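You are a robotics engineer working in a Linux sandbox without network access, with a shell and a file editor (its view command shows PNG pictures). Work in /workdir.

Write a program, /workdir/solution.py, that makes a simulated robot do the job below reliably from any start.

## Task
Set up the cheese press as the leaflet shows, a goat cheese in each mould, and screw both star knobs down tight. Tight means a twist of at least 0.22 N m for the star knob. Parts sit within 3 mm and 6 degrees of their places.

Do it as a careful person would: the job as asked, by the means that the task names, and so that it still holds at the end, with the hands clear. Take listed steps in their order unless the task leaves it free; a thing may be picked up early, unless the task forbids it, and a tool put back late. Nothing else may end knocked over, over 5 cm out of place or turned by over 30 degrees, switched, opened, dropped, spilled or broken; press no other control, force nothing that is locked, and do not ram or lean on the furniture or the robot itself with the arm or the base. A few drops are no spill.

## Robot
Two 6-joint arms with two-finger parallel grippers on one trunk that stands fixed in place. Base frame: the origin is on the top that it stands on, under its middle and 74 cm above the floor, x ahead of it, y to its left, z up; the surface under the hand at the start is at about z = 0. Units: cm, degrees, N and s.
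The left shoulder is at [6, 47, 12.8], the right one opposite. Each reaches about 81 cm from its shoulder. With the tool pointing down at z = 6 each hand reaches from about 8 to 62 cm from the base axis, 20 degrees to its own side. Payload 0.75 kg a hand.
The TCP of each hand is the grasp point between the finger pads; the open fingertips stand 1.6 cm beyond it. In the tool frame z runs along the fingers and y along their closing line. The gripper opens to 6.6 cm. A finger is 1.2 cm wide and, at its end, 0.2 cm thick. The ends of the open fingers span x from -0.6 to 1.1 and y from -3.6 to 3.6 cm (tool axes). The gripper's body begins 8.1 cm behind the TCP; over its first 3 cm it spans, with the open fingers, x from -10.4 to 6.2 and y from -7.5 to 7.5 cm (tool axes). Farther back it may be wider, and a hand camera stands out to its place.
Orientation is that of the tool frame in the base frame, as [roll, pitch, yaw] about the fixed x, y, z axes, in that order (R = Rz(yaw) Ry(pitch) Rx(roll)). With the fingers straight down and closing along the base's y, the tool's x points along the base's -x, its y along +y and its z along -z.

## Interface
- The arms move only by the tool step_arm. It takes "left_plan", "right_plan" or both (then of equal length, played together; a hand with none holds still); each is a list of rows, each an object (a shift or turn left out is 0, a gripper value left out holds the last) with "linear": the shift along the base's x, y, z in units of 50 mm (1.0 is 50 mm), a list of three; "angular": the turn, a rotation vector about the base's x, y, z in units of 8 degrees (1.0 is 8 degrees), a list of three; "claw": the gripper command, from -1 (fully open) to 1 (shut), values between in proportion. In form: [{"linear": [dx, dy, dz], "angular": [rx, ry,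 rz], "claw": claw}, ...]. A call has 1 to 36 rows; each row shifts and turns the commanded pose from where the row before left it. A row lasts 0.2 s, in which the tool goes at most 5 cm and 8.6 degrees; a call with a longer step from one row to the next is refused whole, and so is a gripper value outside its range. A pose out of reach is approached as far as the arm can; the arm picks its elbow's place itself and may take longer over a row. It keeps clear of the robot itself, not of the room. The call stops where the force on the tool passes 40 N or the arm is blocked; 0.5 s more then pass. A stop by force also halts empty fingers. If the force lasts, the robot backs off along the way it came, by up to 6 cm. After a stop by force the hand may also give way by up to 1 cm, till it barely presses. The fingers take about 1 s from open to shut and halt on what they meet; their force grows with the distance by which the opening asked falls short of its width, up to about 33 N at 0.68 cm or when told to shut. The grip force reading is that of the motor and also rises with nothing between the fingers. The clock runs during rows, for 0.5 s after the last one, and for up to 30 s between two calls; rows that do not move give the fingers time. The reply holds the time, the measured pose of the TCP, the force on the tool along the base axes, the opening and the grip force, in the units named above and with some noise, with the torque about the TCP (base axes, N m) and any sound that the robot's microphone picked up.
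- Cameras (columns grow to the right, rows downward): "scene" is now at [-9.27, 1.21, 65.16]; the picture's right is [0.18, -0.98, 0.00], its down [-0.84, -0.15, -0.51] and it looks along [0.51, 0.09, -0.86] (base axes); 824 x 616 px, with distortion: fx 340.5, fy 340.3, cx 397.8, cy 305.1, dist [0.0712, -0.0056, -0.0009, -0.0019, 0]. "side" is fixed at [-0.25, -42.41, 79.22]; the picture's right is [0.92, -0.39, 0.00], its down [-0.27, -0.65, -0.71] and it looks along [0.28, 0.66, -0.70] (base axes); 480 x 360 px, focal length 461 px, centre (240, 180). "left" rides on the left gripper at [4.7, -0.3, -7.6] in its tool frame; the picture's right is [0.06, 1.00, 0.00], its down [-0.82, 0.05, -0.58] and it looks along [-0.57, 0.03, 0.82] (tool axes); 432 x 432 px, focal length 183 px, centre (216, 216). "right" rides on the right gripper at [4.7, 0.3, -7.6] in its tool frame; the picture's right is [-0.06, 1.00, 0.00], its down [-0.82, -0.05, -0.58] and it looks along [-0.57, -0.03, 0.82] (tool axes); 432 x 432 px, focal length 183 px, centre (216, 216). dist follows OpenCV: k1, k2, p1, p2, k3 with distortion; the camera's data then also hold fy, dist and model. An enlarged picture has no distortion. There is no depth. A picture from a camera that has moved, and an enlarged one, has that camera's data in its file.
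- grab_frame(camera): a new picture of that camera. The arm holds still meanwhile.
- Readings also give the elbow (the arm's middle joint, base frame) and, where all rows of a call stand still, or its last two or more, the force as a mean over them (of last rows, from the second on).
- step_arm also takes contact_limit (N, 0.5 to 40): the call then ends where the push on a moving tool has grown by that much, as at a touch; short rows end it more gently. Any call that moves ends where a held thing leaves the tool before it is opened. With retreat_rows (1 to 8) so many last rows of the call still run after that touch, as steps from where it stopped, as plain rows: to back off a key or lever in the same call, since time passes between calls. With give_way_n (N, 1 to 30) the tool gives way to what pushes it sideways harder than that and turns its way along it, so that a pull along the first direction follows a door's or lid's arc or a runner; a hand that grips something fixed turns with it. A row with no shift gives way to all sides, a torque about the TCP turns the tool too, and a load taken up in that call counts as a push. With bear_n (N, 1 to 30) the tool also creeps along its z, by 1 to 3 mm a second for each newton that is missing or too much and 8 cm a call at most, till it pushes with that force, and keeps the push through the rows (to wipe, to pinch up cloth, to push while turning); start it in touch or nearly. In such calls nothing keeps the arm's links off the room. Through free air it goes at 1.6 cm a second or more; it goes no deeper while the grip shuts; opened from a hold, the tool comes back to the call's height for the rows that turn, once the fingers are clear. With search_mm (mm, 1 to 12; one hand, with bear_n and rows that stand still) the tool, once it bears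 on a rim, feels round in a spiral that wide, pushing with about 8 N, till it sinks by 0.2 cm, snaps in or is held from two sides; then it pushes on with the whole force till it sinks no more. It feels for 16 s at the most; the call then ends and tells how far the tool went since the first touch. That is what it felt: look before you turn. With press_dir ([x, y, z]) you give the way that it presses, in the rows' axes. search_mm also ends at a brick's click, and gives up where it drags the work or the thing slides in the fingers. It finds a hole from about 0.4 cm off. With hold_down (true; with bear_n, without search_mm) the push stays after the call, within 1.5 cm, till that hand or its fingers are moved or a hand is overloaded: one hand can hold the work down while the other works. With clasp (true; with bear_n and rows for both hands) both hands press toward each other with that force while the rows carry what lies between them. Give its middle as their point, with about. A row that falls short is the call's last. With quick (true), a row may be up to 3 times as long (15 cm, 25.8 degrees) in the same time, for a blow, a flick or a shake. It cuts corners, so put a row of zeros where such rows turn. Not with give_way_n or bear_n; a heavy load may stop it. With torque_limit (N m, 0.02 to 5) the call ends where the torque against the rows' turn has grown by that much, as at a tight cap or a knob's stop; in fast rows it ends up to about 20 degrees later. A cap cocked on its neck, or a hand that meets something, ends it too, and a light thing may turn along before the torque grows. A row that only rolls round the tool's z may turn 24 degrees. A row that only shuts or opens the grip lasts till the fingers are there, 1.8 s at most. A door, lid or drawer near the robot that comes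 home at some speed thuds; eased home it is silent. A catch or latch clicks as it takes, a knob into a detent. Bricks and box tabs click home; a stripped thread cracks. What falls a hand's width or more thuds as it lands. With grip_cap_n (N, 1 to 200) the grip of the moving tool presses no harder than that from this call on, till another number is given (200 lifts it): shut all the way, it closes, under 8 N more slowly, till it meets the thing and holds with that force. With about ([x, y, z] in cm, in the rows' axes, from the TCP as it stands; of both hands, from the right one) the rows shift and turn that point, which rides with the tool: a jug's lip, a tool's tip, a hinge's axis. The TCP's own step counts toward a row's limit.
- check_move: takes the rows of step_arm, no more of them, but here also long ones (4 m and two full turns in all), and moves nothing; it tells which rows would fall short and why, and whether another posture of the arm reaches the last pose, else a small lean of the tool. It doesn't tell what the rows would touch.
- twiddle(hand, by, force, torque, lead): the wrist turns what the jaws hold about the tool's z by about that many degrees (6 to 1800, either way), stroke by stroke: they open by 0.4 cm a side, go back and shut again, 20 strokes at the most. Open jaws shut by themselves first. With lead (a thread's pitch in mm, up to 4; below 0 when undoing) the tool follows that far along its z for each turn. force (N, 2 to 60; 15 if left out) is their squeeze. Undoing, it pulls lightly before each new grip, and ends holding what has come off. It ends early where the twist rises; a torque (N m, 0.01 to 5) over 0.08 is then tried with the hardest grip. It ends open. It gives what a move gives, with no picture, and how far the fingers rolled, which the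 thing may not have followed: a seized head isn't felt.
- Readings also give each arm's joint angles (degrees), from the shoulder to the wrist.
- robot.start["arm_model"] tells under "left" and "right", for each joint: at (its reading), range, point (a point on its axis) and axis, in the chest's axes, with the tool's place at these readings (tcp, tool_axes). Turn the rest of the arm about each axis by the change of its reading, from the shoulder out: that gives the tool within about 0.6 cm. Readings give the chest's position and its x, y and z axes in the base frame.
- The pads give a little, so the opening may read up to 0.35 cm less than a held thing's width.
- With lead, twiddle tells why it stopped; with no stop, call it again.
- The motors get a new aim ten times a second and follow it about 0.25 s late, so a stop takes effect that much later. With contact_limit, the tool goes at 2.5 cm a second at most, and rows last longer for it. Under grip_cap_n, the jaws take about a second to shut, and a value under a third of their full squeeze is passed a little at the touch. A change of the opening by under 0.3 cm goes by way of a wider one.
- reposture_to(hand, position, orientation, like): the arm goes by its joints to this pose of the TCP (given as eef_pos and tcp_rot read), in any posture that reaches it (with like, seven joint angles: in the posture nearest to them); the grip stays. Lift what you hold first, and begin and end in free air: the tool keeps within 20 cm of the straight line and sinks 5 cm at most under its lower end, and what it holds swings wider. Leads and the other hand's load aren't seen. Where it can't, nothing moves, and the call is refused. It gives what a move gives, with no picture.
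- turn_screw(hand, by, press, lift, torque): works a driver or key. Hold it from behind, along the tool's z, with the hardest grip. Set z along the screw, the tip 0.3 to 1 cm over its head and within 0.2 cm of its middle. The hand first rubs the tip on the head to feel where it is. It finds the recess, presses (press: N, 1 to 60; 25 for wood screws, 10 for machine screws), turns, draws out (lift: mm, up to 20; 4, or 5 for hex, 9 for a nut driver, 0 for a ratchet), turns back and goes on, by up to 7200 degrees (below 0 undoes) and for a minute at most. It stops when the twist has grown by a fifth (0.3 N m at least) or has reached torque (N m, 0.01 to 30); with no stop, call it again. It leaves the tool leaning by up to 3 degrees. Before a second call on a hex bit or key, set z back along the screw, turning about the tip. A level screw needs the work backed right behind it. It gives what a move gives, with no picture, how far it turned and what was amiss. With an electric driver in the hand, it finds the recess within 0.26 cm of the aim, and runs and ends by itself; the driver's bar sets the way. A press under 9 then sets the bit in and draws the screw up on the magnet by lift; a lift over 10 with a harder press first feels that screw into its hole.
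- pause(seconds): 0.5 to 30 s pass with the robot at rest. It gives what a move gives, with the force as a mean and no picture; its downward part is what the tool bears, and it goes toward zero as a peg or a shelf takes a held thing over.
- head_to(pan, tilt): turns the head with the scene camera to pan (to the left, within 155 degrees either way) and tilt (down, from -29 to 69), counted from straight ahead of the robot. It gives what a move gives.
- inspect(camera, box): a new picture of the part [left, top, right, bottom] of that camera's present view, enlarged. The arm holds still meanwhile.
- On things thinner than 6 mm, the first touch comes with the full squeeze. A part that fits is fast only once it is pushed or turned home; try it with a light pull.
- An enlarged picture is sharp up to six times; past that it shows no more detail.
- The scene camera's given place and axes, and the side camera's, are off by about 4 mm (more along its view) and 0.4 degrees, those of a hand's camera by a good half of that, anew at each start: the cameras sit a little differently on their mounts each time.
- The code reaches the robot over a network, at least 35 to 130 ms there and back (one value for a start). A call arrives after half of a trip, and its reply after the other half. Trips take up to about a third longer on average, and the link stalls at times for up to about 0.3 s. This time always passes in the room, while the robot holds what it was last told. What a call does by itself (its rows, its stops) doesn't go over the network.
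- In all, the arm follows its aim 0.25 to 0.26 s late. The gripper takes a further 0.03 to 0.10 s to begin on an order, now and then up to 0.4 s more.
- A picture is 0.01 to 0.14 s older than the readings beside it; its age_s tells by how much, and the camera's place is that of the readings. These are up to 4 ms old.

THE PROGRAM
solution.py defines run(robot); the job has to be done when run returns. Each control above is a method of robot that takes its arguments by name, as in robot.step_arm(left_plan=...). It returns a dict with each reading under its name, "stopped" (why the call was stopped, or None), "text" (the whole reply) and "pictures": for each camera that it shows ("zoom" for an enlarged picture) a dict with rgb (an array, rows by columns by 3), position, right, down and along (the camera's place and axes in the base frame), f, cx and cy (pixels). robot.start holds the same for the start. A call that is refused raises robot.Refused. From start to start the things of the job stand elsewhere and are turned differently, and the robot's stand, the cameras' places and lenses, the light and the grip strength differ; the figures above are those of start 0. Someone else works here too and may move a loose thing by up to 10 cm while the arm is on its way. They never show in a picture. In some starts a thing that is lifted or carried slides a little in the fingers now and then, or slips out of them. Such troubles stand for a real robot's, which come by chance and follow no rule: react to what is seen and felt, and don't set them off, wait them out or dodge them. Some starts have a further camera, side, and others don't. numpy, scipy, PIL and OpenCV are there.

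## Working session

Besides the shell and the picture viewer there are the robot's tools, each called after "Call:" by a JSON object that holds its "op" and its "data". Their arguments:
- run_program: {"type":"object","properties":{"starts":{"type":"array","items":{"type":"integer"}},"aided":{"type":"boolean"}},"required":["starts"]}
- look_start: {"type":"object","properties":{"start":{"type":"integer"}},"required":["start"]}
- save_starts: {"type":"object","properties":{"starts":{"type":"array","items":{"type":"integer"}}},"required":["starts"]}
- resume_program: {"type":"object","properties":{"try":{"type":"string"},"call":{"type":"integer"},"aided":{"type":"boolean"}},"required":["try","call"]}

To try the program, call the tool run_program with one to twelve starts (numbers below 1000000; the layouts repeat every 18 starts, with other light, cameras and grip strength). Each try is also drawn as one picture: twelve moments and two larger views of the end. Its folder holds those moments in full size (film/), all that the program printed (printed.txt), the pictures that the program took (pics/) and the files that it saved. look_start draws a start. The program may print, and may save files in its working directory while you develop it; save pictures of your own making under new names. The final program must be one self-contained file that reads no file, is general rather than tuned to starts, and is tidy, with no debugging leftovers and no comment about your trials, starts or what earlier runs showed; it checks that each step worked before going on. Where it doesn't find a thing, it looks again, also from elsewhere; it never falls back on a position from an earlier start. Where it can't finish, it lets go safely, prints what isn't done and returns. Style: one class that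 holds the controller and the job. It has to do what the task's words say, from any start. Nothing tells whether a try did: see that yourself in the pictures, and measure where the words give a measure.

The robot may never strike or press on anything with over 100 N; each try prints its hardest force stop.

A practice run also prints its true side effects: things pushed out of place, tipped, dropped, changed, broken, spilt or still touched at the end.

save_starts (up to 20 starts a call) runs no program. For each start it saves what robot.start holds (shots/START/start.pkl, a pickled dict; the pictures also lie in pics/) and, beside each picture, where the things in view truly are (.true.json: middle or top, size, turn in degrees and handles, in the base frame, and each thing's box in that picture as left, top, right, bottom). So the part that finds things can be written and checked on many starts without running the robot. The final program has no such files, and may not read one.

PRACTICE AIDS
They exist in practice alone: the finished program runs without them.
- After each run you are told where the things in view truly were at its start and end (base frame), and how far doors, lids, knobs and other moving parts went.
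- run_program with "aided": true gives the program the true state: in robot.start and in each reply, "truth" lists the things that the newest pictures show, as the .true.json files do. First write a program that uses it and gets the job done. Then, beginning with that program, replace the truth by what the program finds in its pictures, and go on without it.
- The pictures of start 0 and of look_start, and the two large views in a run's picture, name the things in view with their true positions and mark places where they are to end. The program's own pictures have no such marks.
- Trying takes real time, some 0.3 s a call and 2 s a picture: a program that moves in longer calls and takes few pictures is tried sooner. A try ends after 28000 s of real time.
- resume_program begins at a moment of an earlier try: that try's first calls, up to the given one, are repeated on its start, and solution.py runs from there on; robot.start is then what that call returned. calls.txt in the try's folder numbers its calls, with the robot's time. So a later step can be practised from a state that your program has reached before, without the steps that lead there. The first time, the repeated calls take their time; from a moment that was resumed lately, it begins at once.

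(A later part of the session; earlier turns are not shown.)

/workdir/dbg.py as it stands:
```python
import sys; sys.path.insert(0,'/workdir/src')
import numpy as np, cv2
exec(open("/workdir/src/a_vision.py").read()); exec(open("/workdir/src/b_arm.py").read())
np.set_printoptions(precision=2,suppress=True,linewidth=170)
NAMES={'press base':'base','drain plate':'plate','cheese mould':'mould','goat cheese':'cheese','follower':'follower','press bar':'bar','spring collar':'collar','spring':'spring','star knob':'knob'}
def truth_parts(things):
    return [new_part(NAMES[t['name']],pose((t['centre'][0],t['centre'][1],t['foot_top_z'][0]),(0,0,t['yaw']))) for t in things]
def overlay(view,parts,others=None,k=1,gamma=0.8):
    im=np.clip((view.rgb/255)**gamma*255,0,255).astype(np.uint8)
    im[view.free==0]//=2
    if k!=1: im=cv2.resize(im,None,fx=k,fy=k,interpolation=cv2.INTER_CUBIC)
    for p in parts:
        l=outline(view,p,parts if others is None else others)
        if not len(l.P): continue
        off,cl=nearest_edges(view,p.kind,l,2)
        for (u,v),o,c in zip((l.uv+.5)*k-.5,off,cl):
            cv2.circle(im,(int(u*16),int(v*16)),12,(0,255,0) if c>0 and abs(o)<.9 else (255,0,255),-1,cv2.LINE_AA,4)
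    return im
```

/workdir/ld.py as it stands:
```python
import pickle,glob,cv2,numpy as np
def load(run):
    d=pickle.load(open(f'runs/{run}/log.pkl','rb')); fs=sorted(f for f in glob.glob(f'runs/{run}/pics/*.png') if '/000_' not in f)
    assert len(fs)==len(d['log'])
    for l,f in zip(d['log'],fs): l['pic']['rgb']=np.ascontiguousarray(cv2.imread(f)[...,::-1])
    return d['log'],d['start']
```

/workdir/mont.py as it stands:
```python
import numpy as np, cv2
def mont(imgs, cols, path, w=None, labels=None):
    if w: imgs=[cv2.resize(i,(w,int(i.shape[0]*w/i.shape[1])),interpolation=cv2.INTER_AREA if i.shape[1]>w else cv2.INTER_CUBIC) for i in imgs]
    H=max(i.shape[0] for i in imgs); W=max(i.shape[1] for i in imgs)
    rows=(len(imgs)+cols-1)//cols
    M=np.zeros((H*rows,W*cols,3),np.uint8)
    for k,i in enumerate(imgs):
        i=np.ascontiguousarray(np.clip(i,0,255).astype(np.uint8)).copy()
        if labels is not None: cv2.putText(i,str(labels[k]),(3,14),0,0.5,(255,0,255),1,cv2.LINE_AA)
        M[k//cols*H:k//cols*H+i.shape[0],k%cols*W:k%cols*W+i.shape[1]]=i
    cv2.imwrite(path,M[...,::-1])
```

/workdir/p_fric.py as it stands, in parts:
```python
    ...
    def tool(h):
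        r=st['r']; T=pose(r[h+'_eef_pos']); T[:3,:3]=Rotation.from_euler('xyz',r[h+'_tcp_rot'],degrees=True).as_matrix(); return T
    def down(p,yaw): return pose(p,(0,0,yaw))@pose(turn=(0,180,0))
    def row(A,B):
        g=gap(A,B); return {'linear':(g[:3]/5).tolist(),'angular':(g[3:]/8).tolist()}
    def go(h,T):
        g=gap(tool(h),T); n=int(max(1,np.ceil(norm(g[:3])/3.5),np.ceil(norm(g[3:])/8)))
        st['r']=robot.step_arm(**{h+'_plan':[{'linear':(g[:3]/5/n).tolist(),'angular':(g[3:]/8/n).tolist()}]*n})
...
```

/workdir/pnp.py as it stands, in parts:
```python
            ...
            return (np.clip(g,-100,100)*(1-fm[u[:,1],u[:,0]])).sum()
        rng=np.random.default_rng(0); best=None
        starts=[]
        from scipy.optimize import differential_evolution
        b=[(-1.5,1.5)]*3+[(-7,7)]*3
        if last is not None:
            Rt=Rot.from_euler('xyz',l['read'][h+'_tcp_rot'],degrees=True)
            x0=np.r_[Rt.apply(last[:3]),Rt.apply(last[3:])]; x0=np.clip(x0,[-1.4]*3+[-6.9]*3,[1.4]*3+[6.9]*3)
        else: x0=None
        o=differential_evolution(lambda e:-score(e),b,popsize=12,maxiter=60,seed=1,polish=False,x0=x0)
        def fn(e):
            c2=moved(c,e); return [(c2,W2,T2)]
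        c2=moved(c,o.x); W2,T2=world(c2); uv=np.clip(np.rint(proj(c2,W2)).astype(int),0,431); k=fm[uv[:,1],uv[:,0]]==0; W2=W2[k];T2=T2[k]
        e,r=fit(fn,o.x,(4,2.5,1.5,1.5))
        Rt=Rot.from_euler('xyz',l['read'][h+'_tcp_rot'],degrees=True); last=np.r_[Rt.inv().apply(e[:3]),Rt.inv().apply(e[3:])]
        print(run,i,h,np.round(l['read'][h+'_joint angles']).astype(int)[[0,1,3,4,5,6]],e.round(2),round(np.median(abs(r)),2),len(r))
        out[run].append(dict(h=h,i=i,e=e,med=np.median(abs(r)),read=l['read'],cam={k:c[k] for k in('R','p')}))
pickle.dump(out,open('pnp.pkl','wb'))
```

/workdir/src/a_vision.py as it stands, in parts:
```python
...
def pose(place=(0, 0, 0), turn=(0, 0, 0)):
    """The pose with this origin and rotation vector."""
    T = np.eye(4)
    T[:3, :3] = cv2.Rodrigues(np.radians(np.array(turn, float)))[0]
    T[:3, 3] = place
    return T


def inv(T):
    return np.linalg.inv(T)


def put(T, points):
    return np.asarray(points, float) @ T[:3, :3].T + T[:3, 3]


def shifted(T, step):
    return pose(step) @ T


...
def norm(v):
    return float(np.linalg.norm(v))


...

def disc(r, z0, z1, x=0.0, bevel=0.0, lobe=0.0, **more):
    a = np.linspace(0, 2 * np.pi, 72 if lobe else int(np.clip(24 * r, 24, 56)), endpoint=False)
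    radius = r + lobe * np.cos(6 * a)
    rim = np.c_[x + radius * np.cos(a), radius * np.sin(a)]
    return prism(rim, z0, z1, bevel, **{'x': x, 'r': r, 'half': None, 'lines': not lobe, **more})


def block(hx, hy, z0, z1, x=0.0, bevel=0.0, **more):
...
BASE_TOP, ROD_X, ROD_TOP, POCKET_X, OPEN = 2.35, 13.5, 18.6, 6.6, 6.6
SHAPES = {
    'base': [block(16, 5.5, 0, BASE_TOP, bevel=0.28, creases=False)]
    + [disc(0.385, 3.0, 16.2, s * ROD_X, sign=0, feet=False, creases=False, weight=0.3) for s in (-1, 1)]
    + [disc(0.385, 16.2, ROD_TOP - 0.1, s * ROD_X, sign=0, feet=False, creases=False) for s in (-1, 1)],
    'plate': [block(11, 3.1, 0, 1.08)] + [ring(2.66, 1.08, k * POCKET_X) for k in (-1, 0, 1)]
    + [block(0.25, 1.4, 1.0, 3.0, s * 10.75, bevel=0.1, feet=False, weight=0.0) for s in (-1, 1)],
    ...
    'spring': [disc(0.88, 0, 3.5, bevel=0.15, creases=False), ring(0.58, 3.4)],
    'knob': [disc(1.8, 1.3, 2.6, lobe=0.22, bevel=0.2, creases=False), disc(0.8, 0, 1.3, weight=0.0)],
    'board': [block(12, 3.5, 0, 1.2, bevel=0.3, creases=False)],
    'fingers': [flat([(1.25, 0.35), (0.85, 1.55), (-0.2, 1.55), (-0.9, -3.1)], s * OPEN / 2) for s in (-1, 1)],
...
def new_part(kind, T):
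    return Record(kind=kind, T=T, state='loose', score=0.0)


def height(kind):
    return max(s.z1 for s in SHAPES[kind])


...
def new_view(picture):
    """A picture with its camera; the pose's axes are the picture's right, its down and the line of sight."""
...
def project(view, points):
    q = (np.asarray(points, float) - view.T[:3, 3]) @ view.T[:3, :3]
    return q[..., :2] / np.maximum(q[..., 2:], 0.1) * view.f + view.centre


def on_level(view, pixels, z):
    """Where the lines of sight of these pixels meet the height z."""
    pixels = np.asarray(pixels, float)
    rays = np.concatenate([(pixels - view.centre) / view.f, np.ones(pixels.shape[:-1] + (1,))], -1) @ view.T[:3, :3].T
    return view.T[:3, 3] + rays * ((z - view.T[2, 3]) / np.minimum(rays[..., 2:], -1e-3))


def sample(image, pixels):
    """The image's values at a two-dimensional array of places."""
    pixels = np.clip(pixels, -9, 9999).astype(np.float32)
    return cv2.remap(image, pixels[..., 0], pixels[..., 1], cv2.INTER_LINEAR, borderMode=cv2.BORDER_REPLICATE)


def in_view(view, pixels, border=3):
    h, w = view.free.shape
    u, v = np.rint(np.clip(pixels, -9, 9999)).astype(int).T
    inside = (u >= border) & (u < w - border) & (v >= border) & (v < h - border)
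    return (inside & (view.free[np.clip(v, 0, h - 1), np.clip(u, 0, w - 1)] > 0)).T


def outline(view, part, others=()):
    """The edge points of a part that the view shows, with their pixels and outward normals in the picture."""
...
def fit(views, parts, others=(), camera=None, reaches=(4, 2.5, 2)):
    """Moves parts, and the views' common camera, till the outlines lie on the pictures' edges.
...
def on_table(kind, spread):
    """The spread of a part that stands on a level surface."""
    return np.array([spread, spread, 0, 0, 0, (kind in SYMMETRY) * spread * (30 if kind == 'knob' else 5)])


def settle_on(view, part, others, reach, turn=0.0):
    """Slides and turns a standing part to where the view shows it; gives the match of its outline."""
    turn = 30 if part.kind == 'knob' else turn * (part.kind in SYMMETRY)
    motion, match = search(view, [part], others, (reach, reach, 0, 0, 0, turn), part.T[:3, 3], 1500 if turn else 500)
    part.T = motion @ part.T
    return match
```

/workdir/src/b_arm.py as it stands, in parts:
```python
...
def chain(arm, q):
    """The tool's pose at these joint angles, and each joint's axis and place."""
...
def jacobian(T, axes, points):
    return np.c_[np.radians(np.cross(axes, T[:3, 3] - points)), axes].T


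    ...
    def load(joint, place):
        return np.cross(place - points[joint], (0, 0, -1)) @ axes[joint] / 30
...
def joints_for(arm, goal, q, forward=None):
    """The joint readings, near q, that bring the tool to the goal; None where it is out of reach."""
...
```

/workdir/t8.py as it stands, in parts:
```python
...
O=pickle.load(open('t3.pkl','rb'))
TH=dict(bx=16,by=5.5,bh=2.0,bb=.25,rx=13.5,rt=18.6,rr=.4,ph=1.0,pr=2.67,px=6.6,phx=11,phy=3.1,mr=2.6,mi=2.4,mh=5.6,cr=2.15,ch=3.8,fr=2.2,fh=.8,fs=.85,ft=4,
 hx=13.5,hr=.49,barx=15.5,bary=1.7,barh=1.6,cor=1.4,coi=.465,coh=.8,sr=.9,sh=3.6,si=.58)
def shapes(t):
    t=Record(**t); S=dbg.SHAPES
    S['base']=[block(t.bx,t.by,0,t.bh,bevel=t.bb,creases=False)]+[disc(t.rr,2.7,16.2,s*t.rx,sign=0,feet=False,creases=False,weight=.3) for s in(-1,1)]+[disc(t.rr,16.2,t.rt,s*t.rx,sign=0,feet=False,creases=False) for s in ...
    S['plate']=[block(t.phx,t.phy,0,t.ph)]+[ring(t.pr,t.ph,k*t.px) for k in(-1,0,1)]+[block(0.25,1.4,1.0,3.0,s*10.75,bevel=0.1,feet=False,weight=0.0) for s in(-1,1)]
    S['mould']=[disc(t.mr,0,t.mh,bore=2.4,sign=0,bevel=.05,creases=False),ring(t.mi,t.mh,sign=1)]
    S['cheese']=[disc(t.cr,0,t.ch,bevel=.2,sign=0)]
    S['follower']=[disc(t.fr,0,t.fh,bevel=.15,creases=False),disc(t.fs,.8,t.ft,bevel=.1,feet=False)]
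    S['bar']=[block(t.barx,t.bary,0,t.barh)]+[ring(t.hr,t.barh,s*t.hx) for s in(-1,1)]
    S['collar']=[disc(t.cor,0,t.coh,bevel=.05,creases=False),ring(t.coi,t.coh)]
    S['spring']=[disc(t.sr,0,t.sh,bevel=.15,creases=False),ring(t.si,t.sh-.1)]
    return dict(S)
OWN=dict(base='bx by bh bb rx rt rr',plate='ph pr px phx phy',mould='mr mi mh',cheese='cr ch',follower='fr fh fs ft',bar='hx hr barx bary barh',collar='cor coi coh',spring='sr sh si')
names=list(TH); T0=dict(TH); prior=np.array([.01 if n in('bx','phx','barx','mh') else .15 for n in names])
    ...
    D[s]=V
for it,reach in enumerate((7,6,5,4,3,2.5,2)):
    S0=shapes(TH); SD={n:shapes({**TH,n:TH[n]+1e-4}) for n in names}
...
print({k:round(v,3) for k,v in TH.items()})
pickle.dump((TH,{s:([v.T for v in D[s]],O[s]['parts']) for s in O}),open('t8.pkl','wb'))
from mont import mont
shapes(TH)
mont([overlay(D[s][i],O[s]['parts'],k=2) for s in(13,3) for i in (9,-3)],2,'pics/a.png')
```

```bash
cd /workdir && cat > src/a2_find.py <<'E'


# ---------------------------------------------------------------- finding parts anywhere on the table

CELL = 0.25
TABLE = np.stack(np.meshgrid(np.arange(2, 54, CELL), np.arange(-34, 60, CELL), indexing='ij'), -1)
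# Colours against the table's, in log units: brightness, red over green, yellow over blue.
HUE_AXES = np.float32([(1 / 6, 1 / 6, 1 / 6), (1, -1, 0), (0.5, 0.5, -1)])
HUES = {'table': (0, 0, 0), 'wood': (-0.12, 0.16, 0.24), 'teal': (-0.15, -0.5, -0.43), 'grey': (-0.33, -0.07, -0.15),
        'cream': (0.2, -0.04, -0.02), 'yellow': (-0.1, 0.11, 0.55), 'red': (-0.33, 0.54, 0.16),
        'blue': (-0.18, -0.29, -0.49)}
# For each kind, in the order of search: its colours, and the height at which they fill its footprint.
LOOKS = {'base': (['wood'], BASE_TOP), 'plate': (['teal'], 1), 'bar': (['wood'], 1.2), 'board': (['blue', 'cream'], 1.2),
         'mould': (['grey'], 5.6), 'cheese': (['cream'], 3.8), 'follower': (['yellow'], 0.75), 'spring': (['red'], 1.8),
         'knob': (['grey'], 2.3), 'collar': (['grey'], 0.5)}


def likeness(view, kind, foot):
    """A map of the table that tells where the view shows the kind's colour at the kind's height."""
    names, z = LOOKS[kind]
    pixels = project(view, np.dstack([TABLE, np.full(TABLE.shape[:2], foot + z)]))
    shown = in_view(view, pixels, 0)
    if shown.sum() < 100:
        return np.zeros(shown.shape, np.float32)
    hues = sample(view.log, pixels)[shown] @ HUE_AXES.T
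    hues -= np.median(hues[::7], 0)
    votes = {name: 1 / (((hues - np.float32(hue)) ** 2).sum(1) + 0.002) ** 2 for name, hue in HUES.items()}
    share = np.zeros(shown.shape, np.float32)
    share[shown] = sum(votes[name] for name in names) / sum(votes.values())
    return share


def stencil(kind, yaw):
    """Weights that sum a map over the kind's footprint, less a band around it."""
    solid = SHAPES[kind][0]
    n = int(np.abs(solid.rim).max() * 1.1 / CELL) + 6
    grid = np.stack(np.meshgrid(*[np.arange(-n, n + 1) * CELL] * 2, indexing='ij'), -1) @ pose(turn=(0, 0, yaw))[:2, :2]
    outside = (np.abs(grid) - solid.half).max(2) if solid.half else np.linalg.norm(grid, axis=2) - solid.r
    inner, band = outside < -0.1, (outside > 0.3) & (outside < 1.1)
    return np.float32(inner / inner.sum() - 0.7 * band / band.sum())


def candidates(view, kind, foot, number):
    """The likeliest places for parts of this kind, with how well the colours fit there."""
    share = likeness(view, kind, foot)
    yaws = np.arange(0, 180, 4) if SHAPES[kind][0].half else [0]
    maps = np.stack([cv2.filter2D(share, -1, stencil(kind, yaw), borderType=cv2.BORDER_CONSTANT) for yaw in yaws])
    best = maps.max(0)
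    for _ in range(number):
        cell = np.unravel_index(best.argmax(), best.shape)
        if best[cell] < 0.12:
            return
        yield new_part(kind, pose((*TABLE[cell], foot), (0, 0, yaws[maps[:, cell[0], cell[1]].argmax()]))), best[cell]
        best[np.linalg.norm(TABLE - TABLE[cell], axis=2) < 2.5] = 0


def beside(part, points):
    """For each solid of a standing part and each point, the level distance between them, and the solids' tops."""
    P = put(inv(part.T), points)
    gaps, tops = [], []
    for s in SHAPES[part.kind]:
        if s.solid:
            Q = np.abs(P[..., :2] - (s.x, 0))
            gaps.append(np.linalg.norm(np.maximum(Q - s.half, 0), axis=-1) if s.half else np.linalg.norm(Q, axis=-1) - s.r)
            tops.append(part.T[2, 3] + s.z1)
    return np.array(gaps), np.array(tops)


def overlaps(a, b):
    """Whether two parts would fill the same space."""
    return any(((gaps < 0.01) & (tops > p.T[2, 3] + 0.3)[:, None]).any() and q.T[2, 3] < p.T[2, 3] + height(p.kind) - 0.3
               for p, q in ((a, b), (b, a))
               for gaps, tops in [beside(q, put(p.T, np.c_[0.8 * SHAPES[p.kind][0].rim, np.zeros(len(SHAPES[p.kind][0].rim))]))])


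def stand(part, others):
    """Sets a part on the board where it is over it, else on the table."""
    raised = any(o.kind == 'board' and beside(o, part.T[:3, 3])[0][0] < 0.01 for o in others)
    part.T[2, 3] = raised * height('board')


def find_parts(views, wanted, known):
    """Up to the wanted number of each kind, apart from the parts that are known already."""
    found = []
    for kind in LOOKS:
        if wanted.get(kind, 0) < 1:
            continue
        around, tried = known + found, []
        feet = (0, height('board')) if kind == 'cheese' else (0,)
        for view in views:
            for foot in feet:
                for part, colour in candidates(view, kind, foot, 2 * wanted[kind] + 2 * (kind not in ('base', 'plate'))):
                    if any(overlaps(part, other) for other in around):
                        continue
                    for _ in range(len(feet)):
                        stand(part, around)
                        settle_on(view, part, around + [part], 0.9, 4)
                    fit([view], [(part, on_table(kind, 0.3))], around + [part], reaches=(4, 2.5))
                    if part.score > 0.45 and part.score + colour > 0.95:
                        tried.append((part.score + 0.5 * colour, part))
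        for _, part in sorted(tried, key=lambda pair: -pair[0]):
            if sum(p.kind == kind for p in found) < wanted[kind] and not any(overlaps(part, p) for p in known + found):
                found.append(part)
    return found
E
sed -i 's#exec(open("/workdir/src/b_arm.py").read())#exec(open("/workdir/src/a2_find.py").read()); exec(open("/workdir/src/b_arm.py").read())#' dbg.py
cat > t12.py <<'E'
from dbg import *
from ld import load
from mont import mont
import json,time,pickle
W=dict(base=1,plate=1,bar=1,board=1,mould=3,cheese=3,follower=3,spring=2,knob=2,collar=4)
ims=[];OUT={}
for s in (3,4,8,9,13,17):
    L,st=load(f'005_start{s}')
    Tr=truth_parts(json.load(open(f'shots/{s}/pics/000_scene.true.json'))['things'])
    V=[new_view(l['pic']) for l in L if l['tag'] in('l','r')]
    t=time.time(); P=find_parts(V,W,[]); t=time.time()-t
    print(s,round(t,1),len(P),' '.join('%s:%.2f'%(p.kind[:3],p.score) for p in P))
    print('   miss',[(q.kind,round(d,1)) for q in Tr for d in [min([norm(p.T[:2,3]-q.T[:2,3]) for p in P if p.kind==q.kind]+[99])] if d>1.2])
    if s in (8,17): ims+=[overlay(v,P) for v in V]
    OUT[s]=P
pickle.dump(OUT,open('t12.pkl','wb'))
mont(ims,2,'pics/a.png')
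E
python t12.py
```

```text
3 3.6 20 bas:0.68 pla:1.00 bar:1.00 boa:0.77 mou:0.94 mou:0.85 mou:0.86 che:0.90 che:0.89 che:0.75 fol:0.92 fol:0.93 fol:0.89 spr:0.94 spr:0.94 kno:0.75 col:0.92 col:0.90 col:0.90 col:0.87
   miss [('cheese', 1.2)]
4 3.8 20 bas:0.69 pla:0.92 bar:0.84 mou:0.85 mou:0.88 mou:0.86 che:0.91 che:0.78 che:0.68 fol:0.90 fol:0.94 fol:0.91 spr:0.96 spr:0.94 kno:0.81 kno:0.68 col:1.00 col:0.98 col:0.98 col:0.95
   miss [('cheese', 1.3), ('cheese', 1.5), ('cheese', 1.7)]
8 3.8 20 bas:0.65 pla:0.86 bar:0.84 mou:0.90 mou:0.87 mou:0.80 che:0.69 che:0.66 che:0.69 fol:0.89 fol:0.92 fol:0.89 spr:0.96 spr:0.94 kno:0.69 kno:0.64 col:0.97 col:0.92 col:0.92 col:0.90
   miss [('cheese', 1.2)]
9 4.0 20 bas:0.46 pla:0.72 bar:0.80 mou:0.88 mou:0.83 mou:0.83 che:0.99 che:0.98 che:0.99 fol:0.90 fol:0.88 fol:0.73 spr:0.90 spr:0.90 kno:0.72 kno:0.67 col:0.97 col:0.94 col:0.89 col:0.87
   miss []
13 4.1 20 bas:0.76 pla:0.97 bar:1.00 mou:0.94 mou:0.81 mou:0.80 che:0.94 che:0.98 che:0.95 fol:0.91 fol:0.93 fol:0.82 spr:0.92 spr:0.94 kno:0.70 kno:0.65 col:1.00 col:0.98 col:0.98 col:0.87
   miss []
17 4.3 18 bas:0.49 pla:0.71 bar:0.83 mou:0.70 mou:0.71 che:0.56 che:0.49 che:0.51 fol:0.85 fol:0.80 fol:0.80 spr:1.00 spr:0.88 kno:0.65 col:0.89 col:0.87 col:0.86 col:0.70
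   miss [('base', 5.8), ('mould', 9.3), ('cheese', 1.8), ('follower', 1.3), ('cheese', 2.0), ('follower', 1.3), ('mould', 1.2), ('cheese', 2.5), ('follower', 1.5)]
```

View /workdir/pics/a.png

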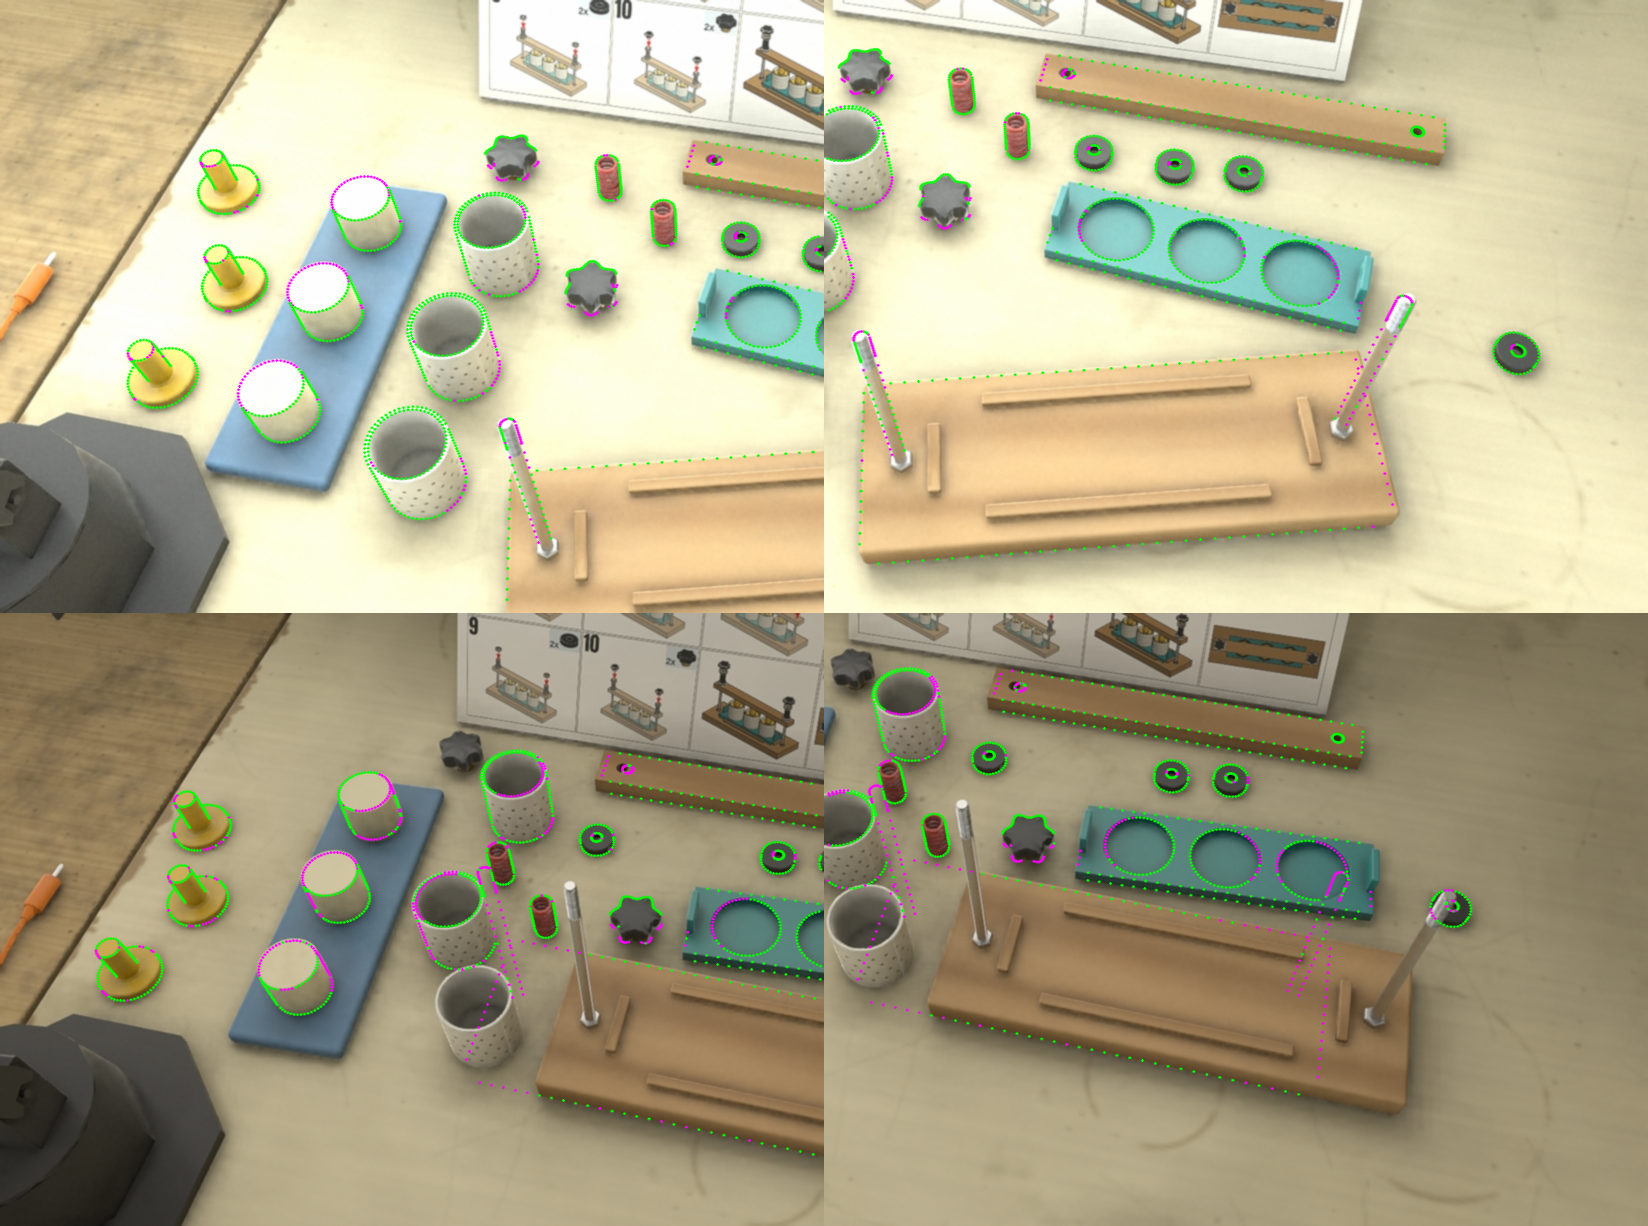

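```bash
cd /workdir && cat > t13.py <<'E'
from dbg import *
from ld import load
from mont import mont
import pickle
TH,D=pickle.load(open('t8.pkl','rb')); O=pickle.load(open('t3.pkl','rb')); F=pickle.load(open('t12.pkl','rb'))
for s,px in ((8,[(207,462),(327,485),(446,194)]),(17,[(230,1035-613),(343,1051-613),(443,791-613)])):
    L,st=load(f'005_start{s}'); v=new_view([l['pic'] for l in L if l['tag']=='l'][0]); v.T=D[s][0][0]
    c=on_level(v,px,1.1); print(c,norm(c[0]-c[1]),norm(c[1]-c[2]),[p.T[:2,3] for p in D[s][1] if p.kind=='cheese'])
ims=[]
for s in (13,8,3,9):
    L,st=load(f'005_start{s}'); LL=[l for l in L if l['tag'] in('l','r','b','z')]
    for l,T in zip(LL,D[s][0]):
        v=new_view(l['pic']); v.T=T
        for p in F[s]:
            if p.kind!='knob': continue
            c=p.T[:3,3]+(0,0,1.5); d=(c-T[:3,3])@T[:3,2]; u=project(v,c); k=v.f/d
            el=np.degrees(np.arcsin((T[2,3]-1.5)/norm(T[:3,3]-c)))
            if d>0 and k>7.5 and in_view(v,u[None],25)[0] and el<53:
                n=int(3.2*k); im=cv2.getRectSubPix(l['pic']['rgb'],(2*n,2*n),tuple(u)); ims.append((k,el,cv2.resize((im/255)**.6*255,(260,260),interpolation=cv2.INTER_CUBIC)))
ims.sort(key=lambda a:-a[0]); ims=ims[:18]
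mont([i[2] for i in ims],6,'pics/a.png',labels=['%.0f %.0f'%i[:2] for i in ims])
E
python t13.py
```

```text
[[14.59 40.11  1.1 ]
 [14.68 31.77  1.1 ]
 [39.34 32.51  1.1 ]] 8.340372809413276 24.67364540078974 [array([18.93, 36.3 ]), array([26.94, 36.5 ]), array([34.95, 36.69])]
[[16.82 39.73  1.1 ]
 [17.33 31.38  1.1 ]
 [41.7  32.6   1.1 ]] 8.3655808740211 24.403123046640996 [array([21.37, 36.06]), array([29.38, 36.4 ]), array([37.38, 36.74])]
```

View /workdir/pics/a.png

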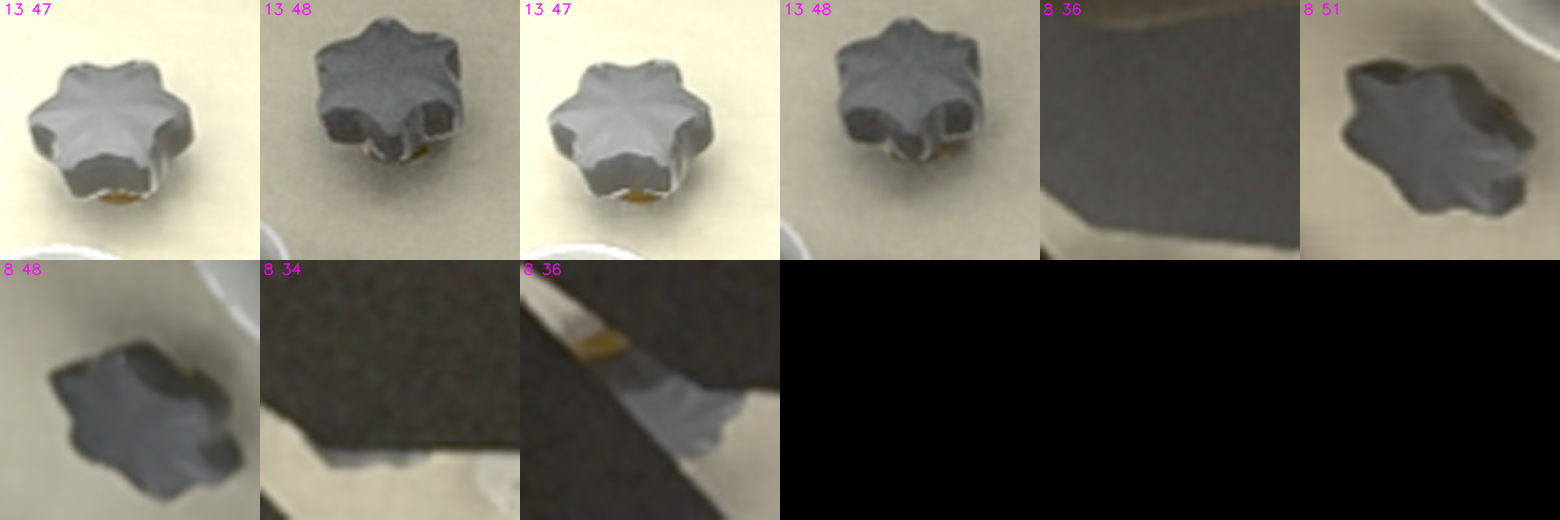

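```bash
cd /workdir && python - <<'E'
s=open('src/a_vision.py').read()
s=s.replace("block(12, 3.5, 0, 1.2, bevel=0.3, creases=False)","block(12.4, 4.25, 0, 1.2, bevel=0.3, creases=False)")
s=s.replace("radius = r + lobe * np.cos(6 * a)","radius = r + lobe * (np.cos(6 * a) + SHARP * np.cos(12 * a))").replace("def disc(","SHARP = 0.2\ndef disc(",1)
s=s.replace("disc(1.8, 1.3, 2.6, lobe=0.22, bevel=0.2","disc(1.75, 1.45, 2.6, lobe=0.22, bevel=0.1")
open('src/a_vision.py','w').write(s)
s=open('src/a2_find.py').read()
a=s.index("def likeness"); b=s.index("def stencil")
s=s[:a]+'''def likeness(views, kind, foot):
    """A map of the table that tells where the views show the kind's colour at the kind's height."""
    names, z = LOOKS[kind]
    share, count = np.zeros((2,) + TABLE.shape[:2], np.float32)
    for view in views:
        pixels = project(view, np.dstack([TABLE, np.full(share.shape, foot + z)]))
        shown = in_view(view, pixels, 0)
        if shown.sum() > 100:
            hues = sample(view.log, pixels)[shown] @ HUE_AXES.T
            hues -= np.median(hues[::7], 0)
            votes = {name: 1 / (((hues - np.float32(hue)) ** 2).sum(1) + 0.002) ** 2 for name, hue in HUES.items()}
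            share[shown] += sum(votes[name] for name in names) / sum(votes.values())
            count += shown
    return share / np.maximum(count, 1)


'''+s[b:]
s=s.replace("def candidates(view, kind","def candidates(views, kind").replace("likeness(view, kind, foot)\n    yaws","likeness(views, kind, foot)\n    yaws")
a=s.index("        for view in views:\n            for foot in feet"); b=s.index("        for _, part in sorted")
s=s[:a]+'''        for foot in feet:
            for part, colour in candidates(views, kind, foot, wanted[kind] + 1 + 3 * (not SHAPES[kind][0].half)):
                if any(overlaps(part, other) for other in around):
                    continue
                clearest = max(views, key=lambda view: len(outline(view, part).P))
                for _ in feet:
                    stand(part, around)
                    settle_on(clearest, part, around + [part], 0.9, 4)
                fit(views, [(part, on_table(kind, 0.3))], around + [part], reaches=(4, 2.5))
                if part.score > least and part.score + colour > least + 0.4:
                    tried.append((part.score + 0.5 * colour, part))
'''+s[b:]
s=s.replace("def find_parts(views, wanted, known):","def find_parts(views, wanted, known, least=0.5):")
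open('src/a2_find.py','w').write(s)
s=open('t12.py').read()
s=s.replace("P=find_parts(V,W,[]);","P=find_parts(V,W,[],.3); fit(V,[(p,on_table(p.kind,.5)) for p in P],P,camera=[0,0,.6,.4,.4,0],reaches=(7,5,4,3,2)); P=find_parts(V,W,[]); fit(V,[(p,on_table(p.kind,.5)) for p in P],P,camera=[0,0,.3,.2,.2,0],reaches=(3,2));")
s=s.replace("OUT[s]=P","OUT[s]=P; OUT[s,'T']=V[0].T")
open('t12.py','w').write(s)
E
python t12.py
python - <<'E'
s=open('/workdir/t8.py').read()
s=s.replace("TH=dict(","F=pickle.load(open('t12.pkl','rb')); TH8,D8=pickle.load(open('t8.pkl','rb'))\nTH=dict(").replace("def shapes(t):","TH.update(TH8); TH.update(kr=1.75,k0=1.45,k1=2.6,kl=.22,ks=.2,ox=12.4,oy=4.25,oh=1.2)\ndef shapes(t):")
s=s.replace("    return dict(S)","    dbg.SHARP=t.ks; S['knob']=[disc(t.kr,t.k0,t.k1,lobe=t.kl,bevel=.1,creases=False),disc(.8,0,1.3,weight=0.)]; S['board']=[block(t.ox,t.oy,0,t.oh,bevel=.3,creases=False)]\n    return dict(S)")
s=s.replace("OWN=dict(","OWN=dict(knob='kr k0 k1 kl ks',board='ox oy oh',")
s=s.replace("    D[s]=V\n","    D[s]=V\n    for v,T in zip(V,D8[s][0]): v.T=T\n    O[s]['parts']=D8[s][1]; have=O[s]['parts']\n    have+=find_parts(V[:2],dict(knob=2,spring=1,collar=1),have)+find_parts(V[:2],dict(board=1),[])\n")
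s=s.replace("(7,6,5,4,3,2.5,2)","(5,4,3,2.5,2,2)").replace("open('t8.pkl','wb')","open('t14.pkl','wb')").replace("for i in (9,-3)]","for i in (4,5)]")
open('/workdir/t14.py','w').write(s)
E
python t14.py 2>&1 | sed 's/np.float64//g' | tail -2
```

```text
3 5.0 20 bas:0.78 pla:0.99 bar:1.00 boa:0.82 mou:0.96 mou:0.84 mou:0.83 che:0.99 che:0.96 che:1.00 fol:0.91 fol:0.94 fol:0.88 spr:0.91 spr:0.91 kno:0.59 col:0.92 col:0.90 col:0.87 col:0.87
   miss []
4 7.1 21 bas:0.81 pla:1.00 bar:0.99 boa:0.76 mou:0.85 mou:0.89 mou:0.81 che:1.00 che:0.97 che:0.96 fol:0.96 fol:0.89 fol:0.93 spr:0.90 spr:0.92 kno:0.74 kno:0.66 col:1.00 col:0.98 col:0.97 col:0.94
   miss []
8 6.0 20 bas:0.77 pla:1.00 bar:0.99 boa:0.81 mou:0.93 mou:0.85 mou:0.74 che:0.99 che:0.98 che:0.99 fol:0.93 fol:0.93 fol:0.91 spr:0.93 spr:0.91 kno:0.66 col:0.97 col:0.92 col:0.89 col:0.88
   miss []
9 5.4 21 bas:0.81 pla:0.99 bar:0.96 boa:0.92 mou:0.96 mou:0.82 mou:0.79 che:1.00 che:0.96 che:0.98 fol:0.95 fol:0.91 fol:0.83 spr:0.93 spr:0.90 kno:0.60 kno:0.60 col:0.97 col:0.94 col:0.88 col:0.87
   miss []
13 4.8 21 bas:0.72 pla:0.99 bar:1.00 boa:0.82 mou:0.94 mou:0.84 mou:0.76 che:0.96 che:0.96 che:0.99 fol:0.90 fol:0.90 fol:0.85 spr:0.94 spr:0.94 kno:0.64 kno:0.62 col:1.00 col:0.97 col:0.98 col:0.87
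   miss []
17 4.7 18 bas:0.72 pla:0.99 bar:1.00 mou:0.84 mou:0.82 mou:0.79 che:0.98 che:0.98 che:0.97 fol:0.92 fol:0.92 fol:0.86 spr:0.89 spr:0.88 kno:0.60 col:0.90 col:0.90 col:0.87
   miss [('collar', 19.3)]
5 {'knob': (0.9), 'board': (0.97), 'base': (0.8), 'plate': (0.95), 'mould': (0.81), 'cheese': (0.96), 'follower': (0.85), 'bar': (0.98), 'collar': (0.9), 'spring': (0.95)}
{'bx': (16.039), 'by': (5.503), 'bh': (2.318), 'bb': (0.336), 'rx': (13.534), 'rt': (18.457), 'rr': (0.383), 'ph': (1.036), 'pr': (2.659), 'px': (6.603), 'phx': (10.982), 'phy': (3.09), 'mr': (2.609), 'mi': (2.363), 'mh': (5.561), 'cr': (2.146), 'ch': (3.776), 'fr': (2.245), 'fh': (0.689), 'fs': (0.841), 'ft': (3.971), 'hx': (13.523), 'hr': (0.455), 'barx': (15.491), 'bary': (1.708), 'barh': (1.521), 'cor': (1.386), 'coi': (0.444), 'coh': (0.687), 'sr': (0.867), 'sh': (3.392), 'si': (0.58), 'kr': (1.749), 'k0': (1.31), 'k1': (2.166), 'kl': (0.187), 'ks': (0.009), 'ox': (12.522), 'oy': (4.285), 'oh': (1.03)}
```

```bash
cd /workdir && python - <<'E'
s=open('src/a_vision.py').read()
s=s.replace("block(12.4, 4.25, 0, 1.2,","block(12.5, 4.3, 0, 1.2,").replace("SHARP = 0.2\n","").replace("(np.cos(6 * a) + SHARP * np.cos(12 * a))","np.cos(6 * a)")
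s=s.replace("disc(1.75, 1.45, 2.6, lobe=0.22, bevel=0.1","disc(1.75, 1.35, 2.22, lobe=0.19, bevel=0.1")
open('src/a_vision.py','w').write(s)
s=open('p_fric.py').read()
a=s.index("    goals=")
s=s[:a]+'''    rng=np.random.default_rng(0)
    def qq(h): return joints_for(arms[h],tool(h),q(h))
    for goals in ({'left':down([22,20,24],-60),'right':down([22,-14,24],60)},{'left':down([38,18,12],-40),'right':down([36,-22,8],20)},{'left':down([26,42,14],-40),'right':down([24,-36,12],0)}):
        C={}
        for h in arms:
            go(h,shifted(tool(h),(0,0,24-tool(h)[2,3]))); go(h,shifted(goals[h],(0,0,24-goals[h][2,3]))); go(h,goals[h])
            st['r']=robot.reposture_to(hand=h,position=goals[h][:3,3].tolist(),orientation=Rotation.from_matrix(goals[h][:3,:3]).as_euler('xyz',degrees=True).tolist(),like=st['r'][h+'_joint angles'])
            C[h]=joints_for(arms[h],goals[h],q(h))
        C0={h:C[h].copy() for h in C}; d=np.zeros(6); way=np.ones(6)
        for k in range(60):
            way=np.where(np.abs(d)>1.3,-np.sign(d),np.where(rng.random(6)<.1,-way,way))
            d=d+way*rng.random(6)*np.array([.2,.5,.4,.3,.3,.3])
            plans={}
            for h in arms:
                n=C0[h]+d; plans[h+'_plan']=[row(chain(arms[h],C[h])[0],chain(arms[h],n)[0])]; C[h]=n
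            st['r']=robot.step_arm(**plans)
            log.append({h:dict(c=C[h].copy(),q=qq(h),qr=q(h),J=jacobian(*chain(arms[h],q(h))),W=st['r'][h+'_contact_force']+st['r'][h+'_torque']) for h in arms})
    pickle.dump(log,open('log.pkl','wb'))
    print('\\n'*1500)
'''
open('p_fric2.py','w').write(s)
E
cat src/a_vision.py src/b_arm.py p_fric2.py > solution.py; python t12.py
```

```text
3 7.0 19 bas:0.85 pla:0.97 bar:0.99 mou:0.95 mou:0.79 mou:0.84 che:0.94 che:0.91 che:0.79 fol:0.92 fol:0.93 fol:0.90 spr:0.92 spr:0.90 kno:0.88 col:0.94 col:0.90 col:0.87 col:0.87
   miss [('cheese', 1.3), ('cheese', 1.4)]
4 5.9 21 bas:0.73 pla:1.00 bar:0.98 boa:0.71 mou:0.85 mou:0.87 mou:0.81 che:0.98 che:0.96 che:0.97 fol:0.91 fol:0.96 fol:0.92 spr:0.91 spr:0.89 kno:0.93 kno:0.77 col:1.00 col:0.98 col:0.98 col:0.94
   miss []
8 6.2 20 bas:0.76 pla:1.00 bar:0.99 boa:0.70 mou:0.93 mou:0.85 mou:0.74 che:0.99 che:0.98 che:0.98 fol:0.92 fol:0.93 fol:0.90 spr:0.93 spr:0.91 kno:0.83 col:0.95 col:0.92 col:0.89 col:0.87
   miss []
9 6.6 20 bas:0.82 pla:0.99 bar:0.96 mou:0.95 mou:0.82 mou:0.78 che:0.97 che:0.96 che:0.85 fol:0.96 fol:0.92 fol:0.85 spr:0.92 spr:0.89 kno:0.84 kno:0.77 col:0.97 col:0.94 col:0.88 col:0.86
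   miss [('cheese', 1.4), ('cheese', 1.6), ('cheese', 1.7)]
13 6.9 21 bas:0.75 pla:0.98 bar:1.00 boa:0.61 mou:0.94 mou:0.85 mou:0.77 che:0.97 che:0.98 che:0.95 fol:0.92 fol:0.91 fol:0.83 spr:0.93 spr:0.94 kno:0.77 kno:0.82 col:1.00 col:0.98 col:0.97 col:0.87
   miss []
17 6.4 18 bas:0.72 pla:0.99 bar:1.00 mou:0.84 mou:0.81 mou:0.80 che:0.98 che:0.99 che:0.97 fol:0.92 fol:0.93 fol:0.86 spr:0.89 spr:0.88 kno:0.79 col:0.90 col:0.90 col:0.87
   miss [('collar', 19.3)]
```

Call:
{"op": "run_program", "data": {"starts": [3,8,13]}}

```text
start 3: the program ran to its end; ended at 185 s after 206 calls; force stops 0; side effects: none; picture: runs/008_start3/film.png
truly, at the start (base frame, cm): press base middle [17.5, 4.7, 9.4], turned -108.0 degrees; drain plate middle [33.5, 0.4, 1.5], turned -87.0 degrees; cheese mould middle [18.3, 26.1, 2.8], turned -88.0 degrees; goat cheese middle [20.5, 36.0, 3.1], turned -90.0 degrees; follower middle [20.0, 45.3, 2.0], turned -52.0 degrees; cheese mould middle [26.3, 27.0, 2.8], turned -85.0 degrees; goat cheese middle [28.5, 36.0, 3.1], turned -90.0 degrees; follower middle [30.0, 47.2, 2.0], turned -87.0 degrees; cheese mould middle [36.3, 26.1, 2.8], turned -96.0 degrees; goat cheese middle [36.5, 36.0, 3.1], turned -90.0 degrees; follower middle [39.5, 49.0, 2.0], turned -112.0 degrees; press bar middle [46.8, 1.9, 0.8], turned -90.0 degrees; spring collar middle [37.3, -15.2, 0.4], turned -95.0 degrees; spring collar middle [41.4, 3.4, 0.4], turned -99.0 degrees; spring middle [40.3, 15.4, 1.8], turned -86.0 degrees; spring collar middle [41.1, -2.6, 0.4], turned -104.0 degrees
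truly, at the end (base frame, cm): press base middle [17.5, 4.7, 9.4], turned -108.0 degrees; drain plate middle [33.5, 0.4, 1.5], turned -87.0 degrees; cheese mould middle [18.3, 26.1, 2.8], turned -88.0 degrees; goat cheese middle [20.5, 36.0, 3.1], turned -90.0 degrees; follower middle [20.0, 45.3, 2.0], turned -52.0 degrees; cheese mould middle [26.3, 27.0, 2.8], turned -85.0 degrees; goat cheese middle [28.5, 36.0, 3.1], turned -90.0 degrees; follower middle [30.0, 47.2, 2.0], turned -87.0 degrees; cheese mould middle [36.3, 26.1, 2.8], turned -96.0 degrees; goat cheese middle [36.5, 36.0, 3.1], turned -90.0 degrees; follower middle [39.5, 49.0, 2.0], turned -112.0 degrees; press bar middle [46.8, 1.9, 0.8], turned -90.0 degrees; spring collar middle [37.3, -15.2, 0.4], turned -95.0 degrees; spring collar middle [41.4, 3.4, 0.4], turned -99.0 degrees; spring middle [40.3, 15.4, 1.8], turned -86.0 degrees; spring collar middle [41.1, -2.6, 0.4], turned -104.0 degrees

start 8: the program ran to its end; ended at 176 s after 206 calls; force stops 0; side effects: none; picture: runs/008_start8/film.png
truly, at the start (base frame, cm): press base middle [16.9, 3.4, 9.4], turned -74.0 degrees; drain plate middle [33.0, 0.2, 1.5], turned -94.0 degrees; cheese mould middle [16.7, 26.0, 2.8], turned -65.0 degrees; goat cheese middle [19.0, 36.3, 3.1], turned -89.0 degrees; follower middle [20.3, 46.6, 2.0], turned -64.0 degrees; cheese mould middle [25.5, 26.5, 2.8], turned -69.0 degrees; goat cheese middle [27.0, 36.5, 3.1], turned -89.0 degrees; follower middle [28.7, 45.3, 2.0], turned -94.0 degrees; cheese mould middle [34.4, 26.5, 2.8], turned -97.0 degrees; goat cheese middle [35.0, 36.7, 3.1], turned -89.0 degrees; follower middle [37.0, 49.8, 2.0], turned -118.0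 degrees; press bar middle [46.5, -0.2, 0.8], turned -91.0 degrees; spring collar middle [29.6, -21.0, 0.4], turned -103.0 degrees; spring collar middle [40.2, 3.6, 0.4], turned -81.0 degrees; spring middle [39.6, 15.4, 1.8], turned -123.0 degrees; spring collar middle [40.7, -1.5, 0.4], turned -90.0 degrees
truly, at the end (base frame, cm): press base middle [16.9, 3.4, 9.4], turned -74.0 degrees; drain plate middle [33.0, 0.2, 1.5], turned -94.0 degrees; cheese mould middle [16.7, 26.0, 2.8], turned -65.0 degrees; goat cheese middle [19.0, 36.3, 3.1], turned -89.0 degrees; follower middle [20.3, 46.6, 2.0], turned -64.0 degrees; cheese mould middle [25.5, 26.5, 2.8], turned -69.0 degrees; goat cheese middle [27.0, 36.5, 3.1], turned -89.0 degrees; follower middle [28.7, 45.3, 2.0], turned -94.0 degrees; cheese mould middle [34.4, 26.5, 2.8], turned -97.0 degrees; goat cheese middle [35.0, 36.7, 3.1], turned -89.0 degrees; follower middle [37.0, 49.8, 2.0], turned -118.0 degrees; press bar middle [46.5, -0.2, 0.8], turned -91.0 degrees; spring collar middle [29.6, -21.0, 0.4], turned -103.0 degrees; spring collar middle [40.2, 3.6, 0.4], turned -81.0 degrees; spring middle [39.6, 15.4, 1.8], turned -123.0 degrees; spring collar middle [40.7, -1.5, 0.4], turned -90.0 degrees

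start 13: the program ran to its end; ended at 169 s after 206 calls; force stops 0; side effects: none; picture: runs/008_start13/film.png
truly, at the start (base frame, cm): press base middle [17.8, 5.7, 9.4], turned -94.0 degrees; drain plate middle [31.1, -4.6, 1.5], turned -84.0 degrees; cheese mould middle [14.5, 27.6, 2.8], turned -93.0 degrees; goat cheese middle [21.7, 36.6, 3.1], turned -91.0 degrees; follower middle [19.1, 49.1, 2.0], turned -125.0 degrees; cheese mould middle [23.7, 26.4, 2.8], turned -92.0 degrees; goat cheese middle [29.7, 36.4, 3.1], turned -91.0 degrees; follower middle [30.0, 46.7, 2.0], turned -87.0 degrees; cheese mould middle [35.6, 25.2, 2.8], turned -92.0 degrees; goat cheese middle [37.7, 36.2, 3.1], turned -91.0 degrees; follower middle [38.9, 46.2, 2.0], turned -74.0 degrees; press bar middle [47.0, 4.5, 0.8], turned -90.0 degrees; spring collar middle [41.4, -11.9, 0.4], turned -93.0 degrees; spring collar middle [39.6, 1.5, 0.4], turned -97.0 degrees; spring middle [31.1, 11.7, 1.8], turned -114.0 degrees; spring collar middle [41.6, -3.9, 0.4], turned -83.0 degrees
truly, at the end (base frame, cm): press base middle [17.8, 5.7, 9.4], turned -94.0 degrees; drain plate middle [31.1, -4.6, 1.5], turned -84.0 degrees; cheese mould middle [14.5, 27.6, 2.8], turned -93.0 degrees; goat cheese middle [21.7, 36.6, 3.1], turned -91.0 degrees; follower middle [19.1, 49.1, 2.0], turned -125.0 degrees; cheese mould middle [23.7, 26.4, 2.8], turned -92.0 degrees; goat cheese middle [29.7, 36.4, 3.1], turned -91.0 degrees; follower middle [30.0, 46.7, 2.0], turned -87.0 degrees; cheese mould middle [35.6, 25.2, 2.8], turned -92.0 degrees; goat cheese middle [37.7, 36.2, 3.1], turned -91.0 degrees; follower middle [38.9, 46.2, 2.0], turned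 -74.0 degrees; press bar middle [47.0, 4.5, 0.8], turned -90.0 degrees; spring collar middle [41.4, -11.9, 0.4], turned -93.0 degrees; spring collar middle [39.6, 1.5, 0.4], turned -97.0 degrees; spring middle [31.1, 11.7, 1.8], turned -114.0 degrees; spring collar middle [41.6, -3.9, 0.4], turned -83.0 degrees
```

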